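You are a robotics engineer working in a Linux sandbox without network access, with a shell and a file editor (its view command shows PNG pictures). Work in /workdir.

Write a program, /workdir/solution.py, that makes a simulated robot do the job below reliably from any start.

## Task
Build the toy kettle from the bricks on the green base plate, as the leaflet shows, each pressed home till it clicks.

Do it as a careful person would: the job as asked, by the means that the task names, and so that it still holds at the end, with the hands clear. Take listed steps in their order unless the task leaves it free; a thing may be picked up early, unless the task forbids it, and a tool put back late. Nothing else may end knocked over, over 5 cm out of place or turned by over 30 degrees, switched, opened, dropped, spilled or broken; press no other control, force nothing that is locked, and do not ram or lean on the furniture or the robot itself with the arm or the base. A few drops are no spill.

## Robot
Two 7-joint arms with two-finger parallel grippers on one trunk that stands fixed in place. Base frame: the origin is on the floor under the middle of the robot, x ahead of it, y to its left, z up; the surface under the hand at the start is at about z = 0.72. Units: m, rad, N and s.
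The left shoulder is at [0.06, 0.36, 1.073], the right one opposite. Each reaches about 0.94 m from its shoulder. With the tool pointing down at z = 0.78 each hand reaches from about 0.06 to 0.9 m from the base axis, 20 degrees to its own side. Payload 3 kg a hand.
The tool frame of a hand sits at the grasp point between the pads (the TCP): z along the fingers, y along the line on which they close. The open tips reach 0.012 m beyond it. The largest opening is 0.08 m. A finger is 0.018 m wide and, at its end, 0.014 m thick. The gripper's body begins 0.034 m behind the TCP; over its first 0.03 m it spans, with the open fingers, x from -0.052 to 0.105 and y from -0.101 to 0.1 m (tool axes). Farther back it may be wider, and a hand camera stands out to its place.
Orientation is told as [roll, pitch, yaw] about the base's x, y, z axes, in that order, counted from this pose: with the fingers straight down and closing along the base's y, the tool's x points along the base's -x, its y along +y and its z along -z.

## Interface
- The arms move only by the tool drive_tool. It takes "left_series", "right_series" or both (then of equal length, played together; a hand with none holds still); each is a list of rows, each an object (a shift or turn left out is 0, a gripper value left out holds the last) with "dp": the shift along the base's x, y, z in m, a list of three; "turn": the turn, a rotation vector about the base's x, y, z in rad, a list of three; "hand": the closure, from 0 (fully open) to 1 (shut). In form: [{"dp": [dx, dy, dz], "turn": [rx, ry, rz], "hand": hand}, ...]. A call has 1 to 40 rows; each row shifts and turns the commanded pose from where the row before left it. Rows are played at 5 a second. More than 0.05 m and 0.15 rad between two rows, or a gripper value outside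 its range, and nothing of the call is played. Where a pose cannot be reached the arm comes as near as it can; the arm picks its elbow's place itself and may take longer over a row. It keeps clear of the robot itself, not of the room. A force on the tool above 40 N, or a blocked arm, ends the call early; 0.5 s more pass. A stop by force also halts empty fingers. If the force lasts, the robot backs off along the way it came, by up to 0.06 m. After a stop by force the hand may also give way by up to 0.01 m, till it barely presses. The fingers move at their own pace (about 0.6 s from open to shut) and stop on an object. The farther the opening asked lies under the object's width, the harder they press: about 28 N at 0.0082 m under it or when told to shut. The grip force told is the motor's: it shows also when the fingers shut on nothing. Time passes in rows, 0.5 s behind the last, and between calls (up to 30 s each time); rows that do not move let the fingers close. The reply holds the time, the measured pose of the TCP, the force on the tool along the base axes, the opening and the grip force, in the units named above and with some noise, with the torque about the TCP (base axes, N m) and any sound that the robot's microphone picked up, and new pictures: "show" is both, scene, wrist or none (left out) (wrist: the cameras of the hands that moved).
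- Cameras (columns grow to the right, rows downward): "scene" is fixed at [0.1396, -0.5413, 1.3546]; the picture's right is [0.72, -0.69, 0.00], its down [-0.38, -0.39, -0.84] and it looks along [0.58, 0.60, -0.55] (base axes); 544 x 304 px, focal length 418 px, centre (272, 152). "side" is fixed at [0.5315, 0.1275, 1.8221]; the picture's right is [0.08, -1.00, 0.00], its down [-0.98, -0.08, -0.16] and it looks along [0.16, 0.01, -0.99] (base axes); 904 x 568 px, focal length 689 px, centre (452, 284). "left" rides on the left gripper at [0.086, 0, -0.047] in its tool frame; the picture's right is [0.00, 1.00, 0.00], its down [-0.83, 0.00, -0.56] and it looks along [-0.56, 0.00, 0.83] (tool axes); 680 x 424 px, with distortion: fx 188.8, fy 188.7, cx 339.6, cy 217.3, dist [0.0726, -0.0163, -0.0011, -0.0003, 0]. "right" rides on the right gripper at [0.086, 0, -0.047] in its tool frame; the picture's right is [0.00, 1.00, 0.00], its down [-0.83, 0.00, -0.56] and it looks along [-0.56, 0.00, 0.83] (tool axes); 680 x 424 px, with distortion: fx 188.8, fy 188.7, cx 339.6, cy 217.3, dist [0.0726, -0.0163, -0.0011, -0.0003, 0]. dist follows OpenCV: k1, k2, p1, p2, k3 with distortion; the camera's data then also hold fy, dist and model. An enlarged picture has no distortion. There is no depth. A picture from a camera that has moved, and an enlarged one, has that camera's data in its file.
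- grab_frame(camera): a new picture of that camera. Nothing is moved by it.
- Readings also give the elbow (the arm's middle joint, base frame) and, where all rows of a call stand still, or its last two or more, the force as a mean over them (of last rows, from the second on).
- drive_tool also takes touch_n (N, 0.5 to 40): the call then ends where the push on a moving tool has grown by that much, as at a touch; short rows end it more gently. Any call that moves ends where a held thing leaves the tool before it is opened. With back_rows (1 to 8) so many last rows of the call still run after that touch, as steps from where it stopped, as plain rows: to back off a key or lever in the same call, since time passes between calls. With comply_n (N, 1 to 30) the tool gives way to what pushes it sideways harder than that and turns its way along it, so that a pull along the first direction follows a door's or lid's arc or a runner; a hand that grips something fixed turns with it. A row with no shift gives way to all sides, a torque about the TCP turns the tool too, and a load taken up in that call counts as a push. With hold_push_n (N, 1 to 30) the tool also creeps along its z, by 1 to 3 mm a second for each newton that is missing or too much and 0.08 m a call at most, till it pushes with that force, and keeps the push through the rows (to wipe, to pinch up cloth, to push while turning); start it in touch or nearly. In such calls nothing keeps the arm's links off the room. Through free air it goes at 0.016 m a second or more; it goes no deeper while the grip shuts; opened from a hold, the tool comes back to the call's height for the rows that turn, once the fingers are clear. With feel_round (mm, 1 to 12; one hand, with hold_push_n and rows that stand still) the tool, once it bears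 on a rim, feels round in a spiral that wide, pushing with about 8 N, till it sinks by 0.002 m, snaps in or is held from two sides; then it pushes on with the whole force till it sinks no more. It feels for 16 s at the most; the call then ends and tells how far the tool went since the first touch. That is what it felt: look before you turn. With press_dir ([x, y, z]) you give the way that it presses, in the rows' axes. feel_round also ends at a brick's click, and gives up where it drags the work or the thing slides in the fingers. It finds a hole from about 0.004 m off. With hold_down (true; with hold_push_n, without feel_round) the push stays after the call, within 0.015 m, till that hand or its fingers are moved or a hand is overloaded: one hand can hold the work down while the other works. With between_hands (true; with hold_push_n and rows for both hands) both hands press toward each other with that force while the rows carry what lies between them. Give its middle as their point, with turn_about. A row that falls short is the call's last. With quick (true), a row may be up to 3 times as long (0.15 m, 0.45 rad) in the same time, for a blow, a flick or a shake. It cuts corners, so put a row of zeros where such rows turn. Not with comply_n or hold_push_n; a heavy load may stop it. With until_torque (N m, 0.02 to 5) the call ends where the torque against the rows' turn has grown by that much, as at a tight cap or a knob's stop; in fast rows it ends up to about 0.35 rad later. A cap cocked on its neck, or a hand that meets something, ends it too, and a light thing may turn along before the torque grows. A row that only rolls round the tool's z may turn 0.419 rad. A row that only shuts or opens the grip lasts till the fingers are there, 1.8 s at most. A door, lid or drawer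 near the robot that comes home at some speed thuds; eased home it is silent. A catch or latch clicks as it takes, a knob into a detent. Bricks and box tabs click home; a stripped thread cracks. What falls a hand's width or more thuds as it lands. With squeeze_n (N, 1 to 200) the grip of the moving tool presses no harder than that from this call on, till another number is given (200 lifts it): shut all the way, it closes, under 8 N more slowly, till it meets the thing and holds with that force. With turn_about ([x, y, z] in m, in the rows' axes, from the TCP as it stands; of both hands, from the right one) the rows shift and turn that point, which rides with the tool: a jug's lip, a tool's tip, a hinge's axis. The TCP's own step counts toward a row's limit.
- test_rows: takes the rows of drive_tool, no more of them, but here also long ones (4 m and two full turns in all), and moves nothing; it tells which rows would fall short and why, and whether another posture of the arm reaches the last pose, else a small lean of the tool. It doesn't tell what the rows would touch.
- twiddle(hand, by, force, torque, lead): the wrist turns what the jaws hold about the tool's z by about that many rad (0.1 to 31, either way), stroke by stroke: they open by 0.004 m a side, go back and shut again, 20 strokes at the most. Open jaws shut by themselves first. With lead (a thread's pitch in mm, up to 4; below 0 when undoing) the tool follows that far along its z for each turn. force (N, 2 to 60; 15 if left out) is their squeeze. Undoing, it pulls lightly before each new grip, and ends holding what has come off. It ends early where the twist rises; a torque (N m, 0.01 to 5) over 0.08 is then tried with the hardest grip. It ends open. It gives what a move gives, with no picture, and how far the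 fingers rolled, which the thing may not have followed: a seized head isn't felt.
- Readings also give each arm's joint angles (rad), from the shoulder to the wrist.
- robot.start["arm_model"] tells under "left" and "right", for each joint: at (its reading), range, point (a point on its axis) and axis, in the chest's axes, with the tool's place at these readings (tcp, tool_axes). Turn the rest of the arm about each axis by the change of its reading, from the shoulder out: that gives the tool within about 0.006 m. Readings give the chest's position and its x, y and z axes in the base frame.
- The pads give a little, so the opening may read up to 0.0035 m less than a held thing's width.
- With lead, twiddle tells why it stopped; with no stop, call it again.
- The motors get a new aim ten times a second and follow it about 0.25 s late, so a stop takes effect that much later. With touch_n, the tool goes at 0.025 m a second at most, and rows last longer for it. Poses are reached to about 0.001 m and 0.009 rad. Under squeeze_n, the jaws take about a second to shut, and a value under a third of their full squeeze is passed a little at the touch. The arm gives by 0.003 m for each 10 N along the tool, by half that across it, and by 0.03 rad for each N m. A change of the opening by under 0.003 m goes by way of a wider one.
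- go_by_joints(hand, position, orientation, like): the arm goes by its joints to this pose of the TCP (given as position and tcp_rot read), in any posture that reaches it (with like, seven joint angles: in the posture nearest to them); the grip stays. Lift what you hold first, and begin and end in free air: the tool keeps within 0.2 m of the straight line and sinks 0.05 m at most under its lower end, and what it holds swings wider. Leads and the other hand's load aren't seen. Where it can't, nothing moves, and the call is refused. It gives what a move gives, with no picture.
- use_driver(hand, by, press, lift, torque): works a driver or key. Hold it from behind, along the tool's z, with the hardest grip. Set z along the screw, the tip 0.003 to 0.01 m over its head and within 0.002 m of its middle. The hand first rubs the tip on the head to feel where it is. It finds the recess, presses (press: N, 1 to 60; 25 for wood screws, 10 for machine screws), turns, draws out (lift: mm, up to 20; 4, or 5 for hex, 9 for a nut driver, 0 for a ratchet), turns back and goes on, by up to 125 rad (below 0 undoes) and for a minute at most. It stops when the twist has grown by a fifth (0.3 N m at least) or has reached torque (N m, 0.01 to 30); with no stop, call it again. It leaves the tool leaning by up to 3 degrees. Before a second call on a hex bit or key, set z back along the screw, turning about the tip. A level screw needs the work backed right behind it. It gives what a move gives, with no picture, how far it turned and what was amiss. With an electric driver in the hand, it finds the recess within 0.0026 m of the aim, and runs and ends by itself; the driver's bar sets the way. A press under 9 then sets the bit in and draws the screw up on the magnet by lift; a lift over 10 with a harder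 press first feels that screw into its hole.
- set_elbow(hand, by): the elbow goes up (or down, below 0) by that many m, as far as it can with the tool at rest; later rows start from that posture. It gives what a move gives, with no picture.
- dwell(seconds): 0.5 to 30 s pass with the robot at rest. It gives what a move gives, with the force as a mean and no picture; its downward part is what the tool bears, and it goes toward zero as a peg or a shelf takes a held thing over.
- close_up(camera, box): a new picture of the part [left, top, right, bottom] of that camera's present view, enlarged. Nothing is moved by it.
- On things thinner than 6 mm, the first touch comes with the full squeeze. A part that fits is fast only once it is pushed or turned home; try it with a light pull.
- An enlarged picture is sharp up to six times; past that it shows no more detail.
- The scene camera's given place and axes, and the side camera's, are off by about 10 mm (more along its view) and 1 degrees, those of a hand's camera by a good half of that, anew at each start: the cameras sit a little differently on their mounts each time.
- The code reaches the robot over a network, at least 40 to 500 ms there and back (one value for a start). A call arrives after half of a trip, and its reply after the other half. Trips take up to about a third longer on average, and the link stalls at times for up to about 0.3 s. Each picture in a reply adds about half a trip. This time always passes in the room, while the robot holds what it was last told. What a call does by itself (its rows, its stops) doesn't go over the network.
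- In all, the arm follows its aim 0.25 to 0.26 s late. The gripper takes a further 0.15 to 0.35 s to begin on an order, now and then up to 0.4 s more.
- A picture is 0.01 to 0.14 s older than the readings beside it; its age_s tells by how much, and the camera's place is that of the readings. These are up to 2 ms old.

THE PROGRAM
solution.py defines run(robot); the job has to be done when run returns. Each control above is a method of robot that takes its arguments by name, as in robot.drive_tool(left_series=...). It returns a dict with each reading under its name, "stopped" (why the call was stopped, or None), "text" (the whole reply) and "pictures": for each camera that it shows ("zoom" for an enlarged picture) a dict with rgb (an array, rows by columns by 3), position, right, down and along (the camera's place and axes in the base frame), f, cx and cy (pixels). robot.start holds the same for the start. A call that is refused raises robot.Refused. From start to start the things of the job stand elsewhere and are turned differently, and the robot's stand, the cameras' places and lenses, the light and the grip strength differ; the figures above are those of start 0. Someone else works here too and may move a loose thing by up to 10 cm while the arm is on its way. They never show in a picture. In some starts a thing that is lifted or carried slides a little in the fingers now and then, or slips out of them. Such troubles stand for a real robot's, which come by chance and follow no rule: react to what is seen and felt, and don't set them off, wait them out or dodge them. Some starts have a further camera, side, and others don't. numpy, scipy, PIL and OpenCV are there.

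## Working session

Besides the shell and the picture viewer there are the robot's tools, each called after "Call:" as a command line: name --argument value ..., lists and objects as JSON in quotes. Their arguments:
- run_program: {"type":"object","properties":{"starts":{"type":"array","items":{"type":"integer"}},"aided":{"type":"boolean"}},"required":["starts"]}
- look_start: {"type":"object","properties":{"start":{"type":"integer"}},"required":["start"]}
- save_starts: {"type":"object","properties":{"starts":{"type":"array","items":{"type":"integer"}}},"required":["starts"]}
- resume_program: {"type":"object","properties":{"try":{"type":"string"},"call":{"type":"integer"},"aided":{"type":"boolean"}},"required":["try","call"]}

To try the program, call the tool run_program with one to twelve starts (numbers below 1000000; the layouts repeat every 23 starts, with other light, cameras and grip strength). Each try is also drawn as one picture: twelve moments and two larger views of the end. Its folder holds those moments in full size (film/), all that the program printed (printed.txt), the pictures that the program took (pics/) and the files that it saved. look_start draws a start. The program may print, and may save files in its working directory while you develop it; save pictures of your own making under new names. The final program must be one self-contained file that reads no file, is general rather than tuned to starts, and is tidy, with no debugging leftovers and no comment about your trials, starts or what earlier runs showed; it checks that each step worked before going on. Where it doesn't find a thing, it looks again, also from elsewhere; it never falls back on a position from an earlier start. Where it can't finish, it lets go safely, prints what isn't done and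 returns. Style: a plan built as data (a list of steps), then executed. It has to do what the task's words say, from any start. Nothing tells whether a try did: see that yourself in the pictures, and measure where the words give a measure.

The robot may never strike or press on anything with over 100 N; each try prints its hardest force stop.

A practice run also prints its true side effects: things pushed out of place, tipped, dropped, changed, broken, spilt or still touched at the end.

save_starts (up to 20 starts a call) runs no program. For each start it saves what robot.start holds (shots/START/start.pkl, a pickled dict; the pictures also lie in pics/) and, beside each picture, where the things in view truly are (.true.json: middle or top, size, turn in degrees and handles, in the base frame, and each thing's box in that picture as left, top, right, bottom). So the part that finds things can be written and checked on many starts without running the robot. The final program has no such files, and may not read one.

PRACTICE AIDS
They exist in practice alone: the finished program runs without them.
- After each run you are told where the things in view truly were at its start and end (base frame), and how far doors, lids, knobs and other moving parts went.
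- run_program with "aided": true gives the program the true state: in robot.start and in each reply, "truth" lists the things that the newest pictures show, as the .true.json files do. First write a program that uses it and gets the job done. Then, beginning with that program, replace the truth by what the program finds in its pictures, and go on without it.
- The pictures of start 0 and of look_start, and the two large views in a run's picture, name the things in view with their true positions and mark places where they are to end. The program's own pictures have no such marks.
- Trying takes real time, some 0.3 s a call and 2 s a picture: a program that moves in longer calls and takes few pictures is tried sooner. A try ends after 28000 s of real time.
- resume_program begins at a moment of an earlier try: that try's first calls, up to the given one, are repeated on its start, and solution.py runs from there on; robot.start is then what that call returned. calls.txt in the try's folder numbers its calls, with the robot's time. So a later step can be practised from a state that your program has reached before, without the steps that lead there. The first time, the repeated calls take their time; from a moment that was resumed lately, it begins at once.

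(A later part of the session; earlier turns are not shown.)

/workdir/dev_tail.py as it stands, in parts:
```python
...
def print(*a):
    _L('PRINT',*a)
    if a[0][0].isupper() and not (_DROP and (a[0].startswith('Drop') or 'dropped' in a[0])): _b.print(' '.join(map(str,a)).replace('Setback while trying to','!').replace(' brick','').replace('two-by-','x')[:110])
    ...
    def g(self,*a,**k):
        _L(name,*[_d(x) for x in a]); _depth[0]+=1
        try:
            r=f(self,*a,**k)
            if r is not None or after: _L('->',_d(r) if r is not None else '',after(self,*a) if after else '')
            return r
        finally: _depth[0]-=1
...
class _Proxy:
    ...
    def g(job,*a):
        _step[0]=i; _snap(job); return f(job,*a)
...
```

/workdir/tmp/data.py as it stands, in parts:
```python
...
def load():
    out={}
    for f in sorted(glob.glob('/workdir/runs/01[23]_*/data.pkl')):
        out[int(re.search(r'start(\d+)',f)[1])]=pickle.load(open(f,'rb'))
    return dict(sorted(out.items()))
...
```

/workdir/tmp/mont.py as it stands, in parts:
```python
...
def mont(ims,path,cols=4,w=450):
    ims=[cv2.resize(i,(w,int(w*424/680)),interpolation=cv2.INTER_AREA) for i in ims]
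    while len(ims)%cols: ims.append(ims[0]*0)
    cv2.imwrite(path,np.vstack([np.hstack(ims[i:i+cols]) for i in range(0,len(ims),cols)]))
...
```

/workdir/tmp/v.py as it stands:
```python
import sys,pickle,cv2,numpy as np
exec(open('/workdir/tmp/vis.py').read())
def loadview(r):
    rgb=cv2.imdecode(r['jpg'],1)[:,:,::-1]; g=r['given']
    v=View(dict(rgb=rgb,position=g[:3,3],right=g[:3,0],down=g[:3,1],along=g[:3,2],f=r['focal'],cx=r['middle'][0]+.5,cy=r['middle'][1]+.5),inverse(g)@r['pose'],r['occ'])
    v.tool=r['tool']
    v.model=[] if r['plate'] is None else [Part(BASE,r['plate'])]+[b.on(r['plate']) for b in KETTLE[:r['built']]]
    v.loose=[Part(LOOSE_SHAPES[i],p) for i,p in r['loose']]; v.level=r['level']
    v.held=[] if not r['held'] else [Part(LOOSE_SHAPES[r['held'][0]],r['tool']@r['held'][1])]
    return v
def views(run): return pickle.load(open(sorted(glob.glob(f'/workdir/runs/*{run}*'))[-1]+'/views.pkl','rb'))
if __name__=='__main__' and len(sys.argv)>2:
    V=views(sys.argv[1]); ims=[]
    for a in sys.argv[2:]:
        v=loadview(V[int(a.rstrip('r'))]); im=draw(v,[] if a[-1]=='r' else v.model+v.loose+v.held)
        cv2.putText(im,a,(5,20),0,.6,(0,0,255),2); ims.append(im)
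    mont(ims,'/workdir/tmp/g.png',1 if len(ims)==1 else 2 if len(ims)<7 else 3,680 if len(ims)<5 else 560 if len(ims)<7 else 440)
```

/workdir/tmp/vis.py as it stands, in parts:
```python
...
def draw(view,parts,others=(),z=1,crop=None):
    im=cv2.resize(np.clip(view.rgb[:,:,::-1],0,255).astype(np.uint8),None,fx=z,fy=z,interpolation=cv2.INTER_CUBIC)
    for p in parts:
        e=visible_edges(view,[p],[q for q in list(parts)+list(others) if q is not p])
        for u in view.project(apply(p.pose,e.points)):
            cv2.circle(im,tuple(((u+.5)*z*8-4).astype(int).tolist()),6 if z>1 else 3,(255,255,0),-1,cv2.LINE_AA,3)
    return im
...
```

View /workdir/runs/027_start74/film.png

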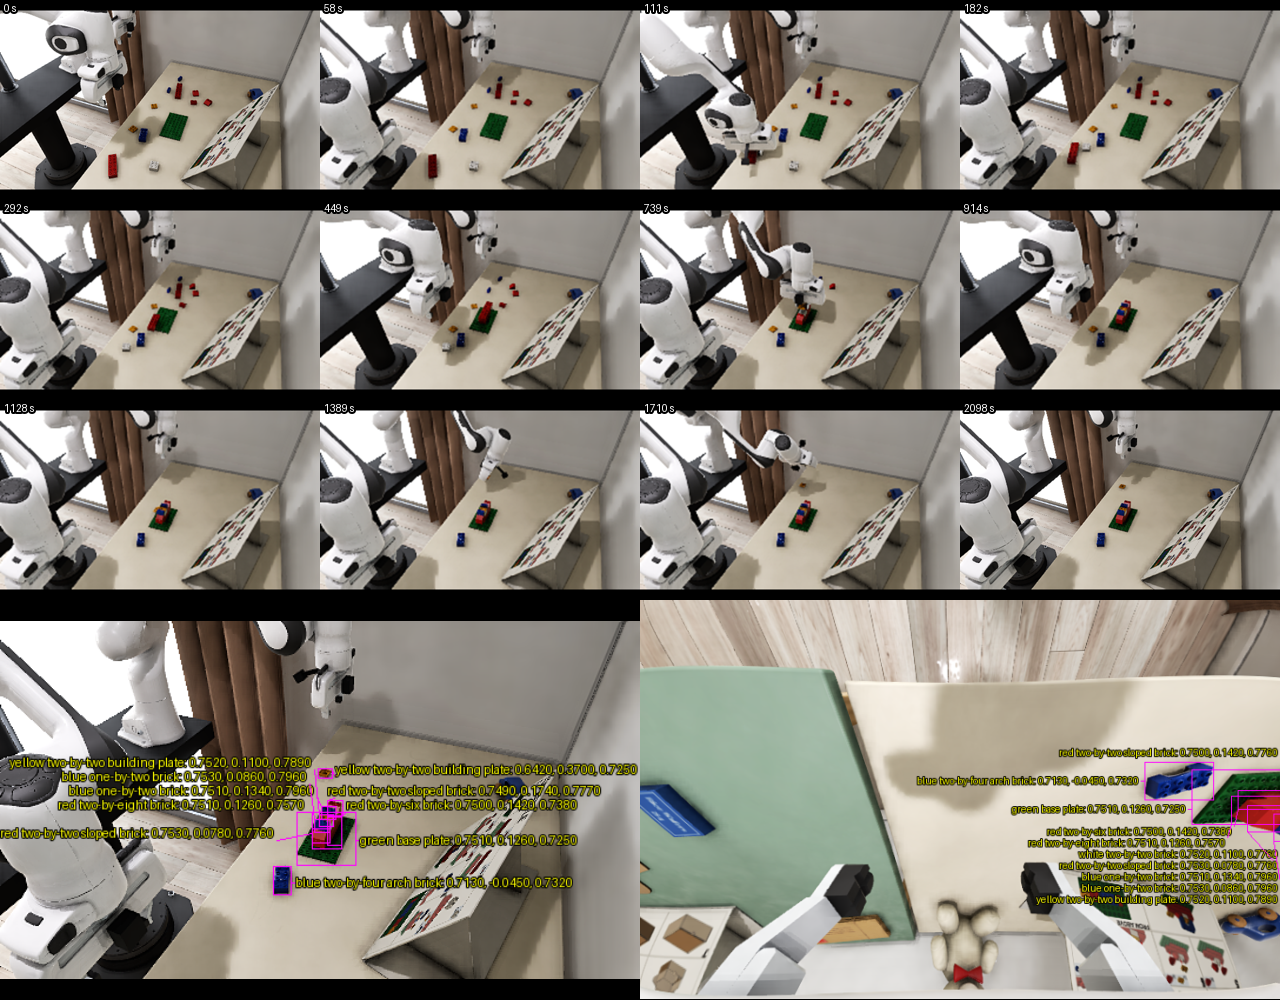

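```bash
cd /workdir && grep -B3 -m1 "leant" runs/026_start57/log.txt | sed -E 's/ +/ /g; s/err .* o[0-9]/ o/' | cut -c1-170; W=120 ./L 027_start72 344 347 | grep look; python - <<'P'
import pickle
exec(open('/workdir/tmp/v.py').read().split("if __name__")[0])
st=pickle.load(open('/workdir/shots/0/start.pkl','rb')); print([j['range'] for j in st['arm_model']['left']['joints']] if 'joints' in st['arm_model']['left'] else st['arm_model']['left'].keys())
ims=[]
for run,i in (('027_start66',167),('027_start72',None),('027_start67',110),('027_start69',155)):
    V=views(run)
    if i is None:
        import subprocess,re
        i=int(re.search(r'v(\d+)',subprocess.run('./L 027_start72 344 347 | grep look',shell=True,capture_output=True,text=True).stdout).group(1))
    v=loadview(V[i]); ims.append(draw(v,v.loose,v.model))
    if '69' in run: print([ (x['name'][:12],x['centre'],x['yaw'],x['tilt']) for x in (V[i]['truth']) if 'slope' in x['name']])
    if '67' in run: print([ (x['name'][:12],x['centre'],x['yaw'],x['tilt']) for x in (V[i]['truth']) if 'white' in x['name']])
mont(ims,'/workdir/tmp/g.png',2,600)
P
```

```text
 212.4 #115 . l 2 [924.4 392.3 737.6]  o0.8 el0.33/-0.07 
 212.4 #115 lay left [808. 480. 720.04] -157.5
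 221.1 #116 . l 40 [834.6 457.7 787.3]  o0.8 el0.41/0.23 
 224.7 #117 . l 15 [808.7 477.7 771.5]  o0.8 el0.44/0.34 the left forearm leant on something, up to 14 N
#344 look right v138 f1071
#347 look left v139 f550
dict_keys(['at', 'range', 'point', 'axis', 'slides', 'tcp', 'tool_axes'])
[('white two-by', [0.673, 0.081, 0.736], 93.0, 90)]
[('red two-by-t', [0.75, 0.174, 0.732], -98.0, 180), ('red two-by-t', [0.798, 0.39, 0.732], 113.0, 0), ('red two-by-t', [0.734, 0.043, 0.776], -98.0, 0)]
```

View /workdir/tmp/g.png

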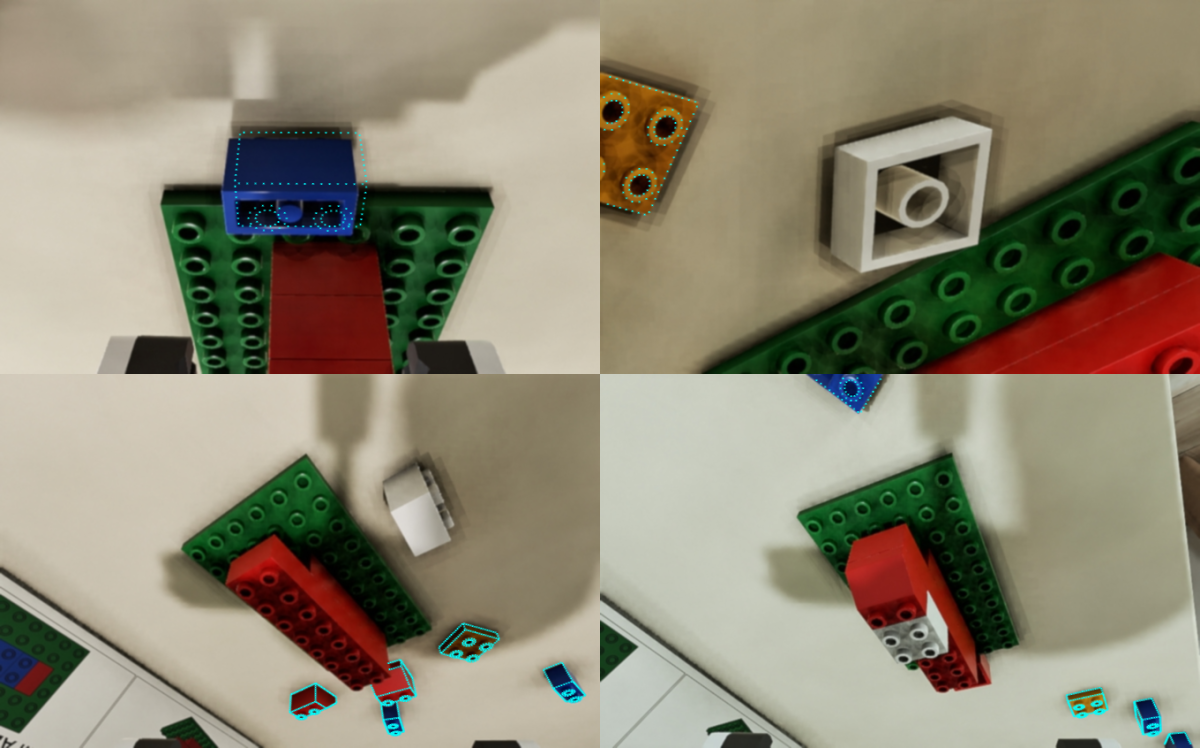

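```bash
cd /workdir; ls; wc -l src/*.py; cat build.sh; cat dev_tail.py
```

```text
L
all.txt
build.sh
collect.py
dev.py
dev_tail.py
exp.py
last.sh
log.txt
pics
runs
shots
solution.py
src
src_v1
src_v2
start0
tmp
   18 src/a_head.py
  226 src/b_shapes.py
  218 src/c_vision.py
  298 src/d_finding.py
  416 src/e_planning.py
  196 src/f_hand.py
  518 src/g_job.py
 1890 total
#!/bin/bash
# ./build.sh [final | RUN CALL]
cd /workdir; cat src/*.py > solution.py
[ "$1" = final ] || cat dev_tail.py >> solution.py
if [ -n "$2" ]; then python - "$1" "$2" <<'P'
import sys,glob,pickle,base64
d=sorted(glob.glob(f'runs/*{sys.argv[1]}*'))[-1]; n=int(sys.argv[2]); st=pickle.load(open(d+'/states.pkl','rb'))[n]
s=open('solution.py').read().replace('#RESUME','_RESUME=%r'%base64.b64encode(pickle.dumps((n,st))).decode())
open('solution.py','w').write(s); print(d,n,'step',st['step'])
P
fi
python -c "import ast;ast.parse(open('/workdir/solution.py').read())"


# ======== development only
import pickle as _pickle, time as _time, builtins as _b, traceback as _tb, os as _os
_log=open('log.txt','w'); _depth=[0]; _link=[None]; _n=[0]
np.set_printoptions(suppress=True,linewidth=200,precision=2)
def _L(*a):
    t=_link[0].reading['t'] if _link[0] else 0
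    _log.write(f'{t:6.1f} #{_n[0]} '+' '*_depth[0]+' '.join(str(x) for x in a)+'\n'); _log.flush()
def print(*a):
    _L('PRINT',*a)
    if a[0][0].isupper() and not (_DROP and (a[0].startswith('Drop') or 'dropped' in a[0])): _b.print(' '.join(map(str,a)).replace('Setback while trying to','!').replace(' brick','').replace('two-by-','x')[:110])
def _d(x):
    if isinstance(x,Part): return f'<{x.shape.name[:14]} {x.pose[:3,3]*1e3} {np.degrees(heading(x.pose)):.1f} q{x.quality:.2f}>'
    if isinstance(x,Brick): return f'<{x.shape.name[:14]} c{x.column}>'
    if isinstance(x,Hand): return x.side
    if isinstance(x,Grip): return f'<grip c{x.cost:.1f} {x.before[:3,3]*1e3} sw{np.degrees(swing_and_yaw(x.before)[0]).round()} y{np.degrees(swing_and_yaw(x.before)[1]):.0f} o{x.opening*1e3:.0f}>'
    if isinstance(x,np.ndarray) and x.shape==(4,4): return f'{x[:3,3]*1e3} {np.degrees(heading(x)):.1f}'
    if isinstance(x,np.ndarray) and x.size>6: return '..'
    if isinstance(x,(list,tuple)): return '['+' '.join(_d(y) for y in x)+']'
    if isinstance(x,(View,Job)): return ''
    if isinstance(x,float): return f'{x:.4f}'
    return str(x)
def _wrap(cls,name,after=None):
    f=getattr(cls,name)
    def g(self,*a,**k):
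        _L(name,*[_d(x) for x in a]); _depth[0]+=1
        try:
            r=f(self,*a,**k)
            if r is not None or after: _L('->',_d(r) if r is not None else '',after(self,*a) if after else '')
            return r
        finally: _depth[0]-=1
    setattr(cls,name,g)
    for i,p in enumerate(PLAN):
        if p[1] is f: PLAN[i]=(p[0],g,p[2])
def _rel(job,brick,*a):
    h=job.left
    if not h.held: return ''
    e=inverse(brick.on(job.table.plate).pose)@h.pose@h.held.pose
    return f'rel {e[:3,3]*1e3} rot {np.degrees(rotvec(e[:3,:3]))} held {h.held.pose[:3,3]*1e3} {np.degrees(rotvec(h.held.pose[:3,:3]@rot([0,np.pi,0]))) if abs(h.held.pose[0,0]+1)<.5 else ""}'
_job=[None]; _brick=[None]
for _m in 'calibrate_cameras locate_leaflet sight_plate refind_model lay slide_plate press_home recover inspect take build seat'.split():
    if hasattr(Job,_m): _wrap(Job,_m)
_wrap(Job,'aim_at',lambda j,*a:_rel(j,_brick[0])); _wrap(Job,'search_fallen'); _wrap(Job,'suspect_places'); _wrap(Job,'model_hangs',_rel); _wrap(Job,'measure_model',lambda s,*a:_d(s.table.plate))
_seat=Job.seat
def _seat2(self,brick,*a):
    if _DROP and brick not in _dropped:
        _dropped.append(brick)
        if not _rng: _rng.append(np.random.default_rng(int(abs(self.table.level)*1e9)%100000))
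        g=_rng[0]
        if g.random()<_DROP:
            t=self.table; h=self.left; top=max(p.hull[:,2].max() for p in t.model)-brick.on(t.plate).pose[2,3]
            goal=shifted(brick.on(t.plate).pose,UP*(top+0.024))@inverse(h.held.pose)
            way=unit((goal[:3,3]-h.aim[:3,3])*[1,1,0]); d=g.choice([0,0.008,0.018,0.03,0.05,0.07])
            self.travel(h,shifted(goal,-way*(d+0.03))); n=KETTLE.index(brick); print(f'Drop {n} {d}'); h.held=None
            h.play([shifted(goal,-way*(d+0.03-0.01*i)) for i in (1,2,3,3,3)],0.2); h.set_fingers(0.001)
            raise Setback('dropped')
    _brick[0]=brick
    try: return _seat(self,brick,*a)
    finally: _brick[0]=None
Job.seat=_seat2
_init=Job.__init__
def _init2(self,robot): _init(self,robot); _job[0]=self; _link[0]=self.left.link
Job.__init__=_init2
_drive=Link.drive
def _drive2(self,**k):
    r=_drive(self,**k)
    h=_job[0].left if 'left_series' in k else _job[0].right; rows=k[h.side+'_series']
    ex=[l.replace('the force on the tool changed by as much as was asked','TOUCH').replace('; the commanded pose is now the measured one','')[:150] for l in r['text'].split('\n') if not l.startswith(('t:','left_','right_','chest')) and 'joints allow' not in l and not (l.startswith('stops so far') and len(l)<18) and l.strip()]
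    e=h.pose@inverse(h.aim)
    _L('.',h.side[0],len(rows),{a:b for a,b in k.items() if 'series' not in a} or '',h.pose[:3,3]*1e3,'err',(h.pose[:3,3]-h.aim[:3,3])*1e3,np.degrees(rotvec(e[:3,:3])),'F',r[h.side+'_force'],f'o{h.opening*1e3:.1f}',f"el{r[h.side+'_elbow'][1]:.2f}/{h.elbow_error:.2f}",
       _rel(_job[0],_brick[0]).split(' held')[0] if _brick[0] else '',*ex)
    return r
Link.drive=_drive2
_look=Hand.look; _views=[]
def _look2(self,*a,**k):
    _nf[0]=0; v=_look(self,*a,**k); _L('look',self.side,f'v{len(_views)}',f'f{v.focal:.0f}')
    _views.append(dict(truth=_truth[0],side=self.side,given=v.given,pose=v.pose,focal=v.focal,middle=v.middle,tool=v.tool,occ=v.occluders,opening=self.opening,
        jpg=cv2.imencode('.jpg',v.raw[:,:,::-1],[cv2.IMWRITE_JPEG_QUALITY,97,cv2.IMWRITE_JPEG_SAMPLING_FACTOR,cv2.IMWRITE_JPEG_SAMPLING_FACTOR_444])[1],plate=_job[0].table.plate,built=len(_job[0].table.built),level=_job[0].table.level,
        held=None if not self.held else (LOOSE_SHAPES.index(self.held.shape),self.held.pose),loose=[(LOOSE_SHAPES.index(p.shape),p.pose) for p in _job[0].table.loose]))
    return v
Hand.look=_look2
_vinit=View.__init__
def _vinit2(self,p,*a,**k): _vinit(self,p,*a,**k); self.raw=p['rgb']
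View.__init__=_vinit2
_fit=fit; _nf=[0]
def fit(view,parts,*a,**k):
    r=_fit(view,parts,*a,**k)
    if _brick[0] and r.quality>0.5 and r.shape is not BASE and _nf[0]<4: _nf[0]+=1; _L('fit',r.shape.name[:10],f'q{r.quality:.2f}',(r.pose[:3,3]-parts[0].pose[:3,3])*1e3)
    return r
_wrap(Hand,'tuck_elbow',lambda h:f'{h.elbow_error:.2f}')
class _Proxy:
    def __init__(s,r): s._r=r; s.start=r.start; s.Refused=r.Refused
    def __getattr__(s,name):
        def f(**k):
            r=getattr(s._r,name)(**k); _n[0]+=1; return r
        return f
def _enc(x):
    if isinstance(x,Part): return ('Part',_enc(x.shape),x.pose,x.quality,x.evidence,x.stray)
    if isinstance(x,Shape): return ('Shape',((BASE,)+LOOSE_SHAPES).index(x))
    if isinstance(x,Brick): return ('Brick',KETTLE.index(x))
    if isinstance(x,list): return [_enc(y) for y in x]
    if isinstance(x,dict): return {_enc(k):v for k,v in x.items()}
    return x
def _dec(x):
    if isinstance(x,tuple) and x and isinstance(x[0],str):
        if x[0]=='Part': return Part(_dec(x[1]),*x[2:])
        if x[0]=='Shape': return ((BASE,)+LOOSE_SHAPES)[x[1]]
        if x[0]=='Brick': return KETTLE[x[1]]
    if isinstance(x,list): return [_dec(y) for y in x]
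    if isinstance(x,dict): return {_dec(k):v for k,v in x.items()}
    return x
_states={}; _step=[0]
def _snap(job):
    keep=lambda o:{k:_enc(v) for k,v in vars(o).items() if not isinstance(v,(Link,Arm,Hand,Table,tuple)) and k not in('lens','fixed')}
    _states[_n[0]]=dict(step=_step[0],job=keep(job),table=keep(job.table),left=keep(job.left),right=keep(job.right),
        clicks=job.link.clicks,lens={h.side:{**h.lens,'rgb':h.lens['rgb'].shape} for h in job.hands})
    _L('SNAP',_n[0],'step',_step[0])
_take=Job.take
def _take2(self,*a,**k):
    _snap(self); return _take(self,*a,**k)
Job.take=_take2
def _stepper(i,f):
    def g(job,*a):
        _step[0]=i; _snap(job); return f(job,*a)
    return g
for _i,_p in enumerate(PLAN): PLAN[_i]=(_p[0],_stepper(_i,_p[1]),_p[2])
_press=Hand.press
def _press2(self,force,gap,floor,wiggle=0.0):
    if wiggle and _OFF and len(_job[0].table.built) not in _seen:
        _seen.append(len(_job[0].table.built))
        a=len(_job[0].table.built)*2.4; d=_OFF*np.array([np.cos(a),np.sin(a),0]); _L('OFFSET',d*1e3); self.follow([shifted(self.aim,d)])
    r=_press(self,force,gap,floor,wiggle)
    if wiggle and _ENG:
        load=Part(self.held.shape,self.pose@self.held.pose); self.look(load.hull,0.022); _L('ENGAGED VIEW',len(_views)-1)
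    return r
Hand.press=_press2
_seen=[]; _OFF=0; _ENG=False; _DROP=0; _dropped=[]; _rng=[]; _truth=[None]
_listen=Link.listen
def _listen2(self,reply):
    _listen(self,reply)
    if reply.get('pictures') and reply.get('truth'): _truth[0]=reply['truth']
Link.listen=_listen2
_fs=find_stray
def find_stray(views,shape,*a):
    t=_time.process_time(); r=_fs(views,shape,*a); tr=_truth[0] or []; tr=tr['things'] if isinstance(tr,dict) else tr
    odd=[(x['name'][:16],x['centre'],x['yaw'],x['tilt']) for x in tr if x['name'][:3]==shape.name[:3]]
    _L('STRAY',shape.name,f'v{len(_views)-len(views)}..{len(_views)-1}',f'{_time.process_time()-t:.0f}s',None if not r else f'{r.centre*1e3} face {face_down(r)} tilt {np.degrees(np.arccos(r.pose[2,2])):.0f} q{r.quality:.2f} e{r.evidence:.0f}',odd)
    return r
_RESUME=None
#RESUME
_run=run
def run(robot):
    t0=_time.time(); robot=_Proxy(robot)
    if _RESUME:
        import base64
        n,st=_pickle.loads(base64.b64decode(_RESUME)); _n[0]=n
        robot.start={**robot.start,'pictures':{k:{**v,'rgb':np.zeros(v['rgb'],np.uint8)} for k,v in st['lens'].items()}}
        del PLAN[:st['step']]
        def _init3(self,robot):
            _init2(self,robot)
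            for o,k in ((self,'job'),(self.table,'table'),(self.left,'left'),(self.right,'right')):
                for a,b in st[k].items(): setattr(o,a,_dec(b))
            _dropped.extend(KETTLE); self.link.clicks=st.get('clicks',len(self.table.built))
            if self.table.leaflet is not None: self.table.fixed=leaflet_points(self.table.leaflet)
        Job.__init__=_init3
    try: _run(robot)
    except Exception: _L(_tb.format_exc()); _b.print(_tb.format_exc()[-900:])
    finally:
        _L('END real',round(_time.time()-t0),'cpu',round(_time.process_time())); _pickle.dump(_views,open('views.pkl','wb')); _pickle.dump(_states,open('states.pkl','wb'))
```

```bash
cd /workdir; cat src/a_head.py src/b_shapes.py
```

```text
"""Build the toy kettle of the leaflet on the green base plate.

The hand cameras find the parts by fitting their known shapes to the pictures. Parts
that the building hand cannot take as they lie are first laid within its reach. Each
part is then set on its studs, felt into them and pressed until it clicks.
"""
from collections import Counter
from contextlib import suppress
from dataclasses import dataclass, field, replace
from functools import cache, reduce
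from itertools import islice, product

import cv2
import numpy as np
from scipy.optimize import least_squares
from scipy.spatial import ConvexHull, cKDTree
from scipy.spatial.transform import Rotation

# ---------------------------------------------------------------------------- geometry

UP = np.array([0.0, 0.0, 1.0])


def rot(vector):
    return Rotation.from_rotvec(vector).as_matrix()


def rotvec(matrix):
    return Rotation.from_matrix(matrix).as_rotvec()


def rot_z(angle):
    c, s = np.cos(angle), np.sin(angle)
    return np.array([[c, -s, 0.0], [s, c, 0.0], [0.0, 0.0, 1.0]])


def frame(position=(0, 0, 0), axes=None):
    pose = np.eye(4)
    pose[:3, 3] = position
    if axes is not None:
        pose[:3, :3] = axes
    return pose


def inverse(pose):
    return frame(-pose[:3, :3].T @ pose[:3, 3], pose[:3, :3].T)


def apply(pose, points):
    return np.asarray(points) @ pose[:3, :3].T + pose[:3, 3]


def shifted(pose, shift):
    return frame(pose[:3, 3] + shift, pose[:3, :3])


def difference(pose, other):
    """The shift and the turn that lead from the other pose to this one."""
    return np.r_[pose[:3, 3] - other[:3, 3], rotvec(pose[:3, :3] @ other[:3, :3].T)]


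def heading(pose):
    return np.arctan2(pose[1, 0], pose[0, 0])


def angle_between(pose, other):
    return np.linalg.norm(difference(pose, other)[3:])


def levelled(pose, height):
    return frame([*pose[:2, 3], height], rot_z(heading(pose)))


def wrap(angle):
    return (angle + np.pi) % (2 * np.pi) - np.pi


def unit(vector):
    return vector / np.maximum(np.linalg.norm(vector, axis=-1, keepdims=True), 1e-12)


def ramp(value, low, high):
    return np.clip((value - low) / (high - low), 0.0, 1.0)


# ---------------------------------------------------------------------------- the parts

PITCH = 0.016
BRICK_HEIGHT = 0.0192
PLATE_HEIGHT = 0.0064
STUD_HEIGHT = 0.0042
STUD_RADIUS = 0.00467
HOLE_RADIUS = 0.00293
SIDE_PLAY = 0.0002
TOE_HEIGHT = 0.0067
ARCH_HEIGHT = 0.013

BODY, RIM, HOLE = range(3)


class Shape:
    """A prism with studs. Its origin is the middle of its underside, x is its length."""

    def __init__(self, name, colour, length, width, height, sloped=False, arched=False):
        self.name, self.colour, self.height, self.sloped = name, colour, height, sloped
        self.half = a, b = length * PITCH / 2 - SIDE_PLAY, width * PITCH / 2 - SIDE_PLAY
        self.symmetry = 1 if sloped else 4 if length == width else 2
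        columns = (np.arange(length) - (length - 1) / 2) * PITCH
        rows = (np.arange(width) - (width - 1) / 2) * PITCH
        self.studs = np.array(list(product(columns[:1] if sloped else columns, rows)))
        top = [(a, TOE_HEIGHT), (0, height)] if sloped else [(a, height)]
        profile = np.array([(x, 0, z) for x, z in [(-a, 0), (a, 0), *top, (-a, height)]])
        following = np.roll(profile, -1, axis=0)
        across = np.array([0.0, 1.0, 0.0])
        outward = unit(np.cross(across, following - profile))
        self.normals = np.vstack([outward, across, -across])
        self.offsets = np.r_[np.sum(outward * profile, axis=1), b, b]
        self.corners = np.vstack([profile + b * across, profile - b * across])
        self.box = np.array([[-a, -b, 0], [a, b, height + STUD_HEIGHT]])

        samples = []
        for i, (start, end) in enumerate(zip(profile, following)):
            lines = [(start - b * across, start + b * across, outward[i - 1])]
            lines += [(start + s * b * across, end + s * b * across, s * across) for s in (1, -1)]
            for p, q, other in lines:
                count = max(2, round(np.linalg.norm(q - p) / 0.002))
                for point in p + np.outer((np.arange(count) + 0.5) / count, q - p):
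                    if not (arched and abs(point[0]) < PITCH and point[2] < ARCH_HEIGHT):
                        samples.append((point, unit(q - p), outward[i], other, BODY))
        angles = (np.arange(14) + 0.5) * 2 * np.pi / 14
        spokes = np.c_[np.cos(angles), np.sin(angles), 0 * angles]
        self.tops = np.c_[self.studs, np.full(len(self.studs), height + STUD_HEIGHT)]
        for top, spoke in product(self.tops, spokes):
            samples.append((top + STUD_RADIUS * spoke, np.cross(UP, spoke), UP, spoke, RIM))
            samples.append((top + HOLE_RADIUS * spoke, np.cross(UP, spoke), UP, spoke, HOLE))
        self.points, self.tangents, self.faces, self.flanks, self.types = map(np.array, zip(*samples))
        self.hull = np.vstack([self.corners, self.points[self.types == RIM]])
        self.extremes = np.vstack([self.corners, self.hull[ConvexHull(self.hull).vertices][::2]])
        self.skin = np.vstack([self.corners, self.points[self.types == BODY][::2], self.points[self.types == RIM][::3]])

    def hides(self, points, eye):
        """Which of the points (in this shape's frame) it hides from the eye."""
        rays = eye - points
        slack = self.offsets - 0.0003 - points @ self.normals.T
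        rate = rays @ self.normals.T
        cross = slack / np.where(np.abs(rate) < 1e-12, 1e-12, rate)
        enter = np.where(rate < -1e-12, cross, 0.0).max(axis=1)
        leave = np.where(rate >= -1e-12, cross, 1.0).min(axis=1)
        hidden = np.maximum(enter, 0.0) < leave
        top = self.height + STUD_HEIGHT - 0.0003
        low = np.flatnonzero(~hidden & (points[:, 2] < top) & (rays[:, 2] > 1e-6))
        start, ray = points[low], rays[low]
        first = np.maximum(0.0, (self.height - start[:, 2]) / ray[:, 2])[:, None]
        last = ((top - start[:, 2]) / ray[:, 2])[:, None]
        to_stud = self.studs[None] - start[:, None, :2]
        flat = ray[:, None, :2]
        along = np.clip(np.sum(to_stud * flat, axis=2) / (np.sum(flat ** 2, axis=2) + 1e-12), first, last)
        hidden[low] = (np.linalg.norm(to_stud - along[..., None] * flat, axis=2) < STUD_RADIUS).any(axis=1)
        return hidden


BASE = Shape("green base plate", "green", 10, 6, PLATE_HEIGHT)
RED_SIX = Shape("red two-by-six brick", "red", 6, 2, BRICK_HEIGHT)
RED_EIGHT = Shape("red two-by-eight brick", "red", 8, 2, BRICK_HEIGHT)
WHITE = Shape("white two-by-two brick", "white", 2, 2, BRICK_HEIGHT)
SLOPE = Shape("red sloped brick", "red", 2, 2, BRICK_HEIGHT, sloped=True)
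YELLOW = Shape("yellow two-by-two plate", "yellow", 2, 2, PLATE_HEIGHT)
POST = Shape("blue one-by-two brick", "blue", 1, 2, BRICK_HEIGHT)
ARCH = Shape("blue arch brick", "blue", 4, 2, BRICK_HEIGHT, arched=True)
LOOSE_SHAPES = (RED_SIX, RED_EIGHT, WHITE, SLOPE, YELLOW, POST, ARCH)


@dataclass(eq=False)
class Part:
    shape: Shape
    pose: np.ndarray
    quality: float = 0.0        # the share of its edges that a fit found
    evidence: float = 0.0       # the edge samples found, less those missed
    stray: bool = False         # it does not simply stand on the table

    @property
    def centre(self):
        return apply(self.pose, self.shape.box.mean(axis=0))

    @property
    def hull(self):
        return apply(self.pose, self.shape.hull)

    @property
    def skin(self):
        return apply(self.pose, self.shape.skin)

    def overlaps(self, other):
        """Whether the middle of either lies within the other."""
        return any(np.all(np.abs(apply(inverse(a.pose), b.centre) - a.shape.box.mean(axis=0))
                          < np.ptp(a.shape.box, axis=0) / 2 + 0.004) for a, b in ((self, other), (other, self)))

    def enters(self, other, depth):
        """Whether it reaches that deep into the other's body."""
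        points = apply(inverse(other.pose) @ self.pose, self.shape.points)
        return np.all(points @ other.shape.normals.T < other.shape.offsets - depth, axis=1).any()

    def turned_like(self, axes):
        """The same part, described by that of its symmetric poses that is nearest to these axes."""
        turns = (rot_z(2 * np.pi * turn / self.shape.symmetry) for turn in range(self.shape.symmetry))
        turn = max(turns, key=lambda turn: np.sum(self.pose[:3, :3] @ turn * axes))
        return replace(self, pose=self.pose @ frame(axes=turn))


@dataclass(frozen=True)
class Brick:
    """A part's place in the model. Columns count along the base plate towards the spout."""
    shape: Shape
    column: int
    layer: int
    turned: bool = False
    tips: float = 0.003     # how far the fingertips stay over its underside
    grip: float = 0.0       # where along its length it is pressed

    def on(self, plate):
        x = self.column * PITCH + self.shape.half[0] - BASE.half[0]
        z = PLATE_HEIGHT + self.layer * BRICK_HEIGHT
        return Part(self.shape, plate @ frame([x, 0, z], rot_z(np.pi * self.turned)))


KETTLE = [
    Brick(RED_SIX, column=1, layer=0, tips=0.007),
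    Brick(RED_EIGHT, column=1, layer=1, grip=-PITCH),
    Brick(WHITE, column=3, layer=2),
    Brick(SLOPE, column=1, layer=2, turned=True),
    Brick(SLOPE, column=5, layer=2),
    Brick(YELLOW, column=3, layer=3, tips=0.0013),
    Brick(SLOPE, column=7, layer=2, turned=True),
    Brick(POST, column=2, layer=3, tips=0.008),
    Brick(POST, column=5, layer=3, tips=0.008),
    Brick(YELLOW, column=8, layer=3, tips=0.0013, grip=-0.007),
    Brick(ARCH, column=2, layer=4),
]


def model(plate, bricks):
    return [Part(BASE, plate), *(brick.on(plate) for brick in bricks)]
```

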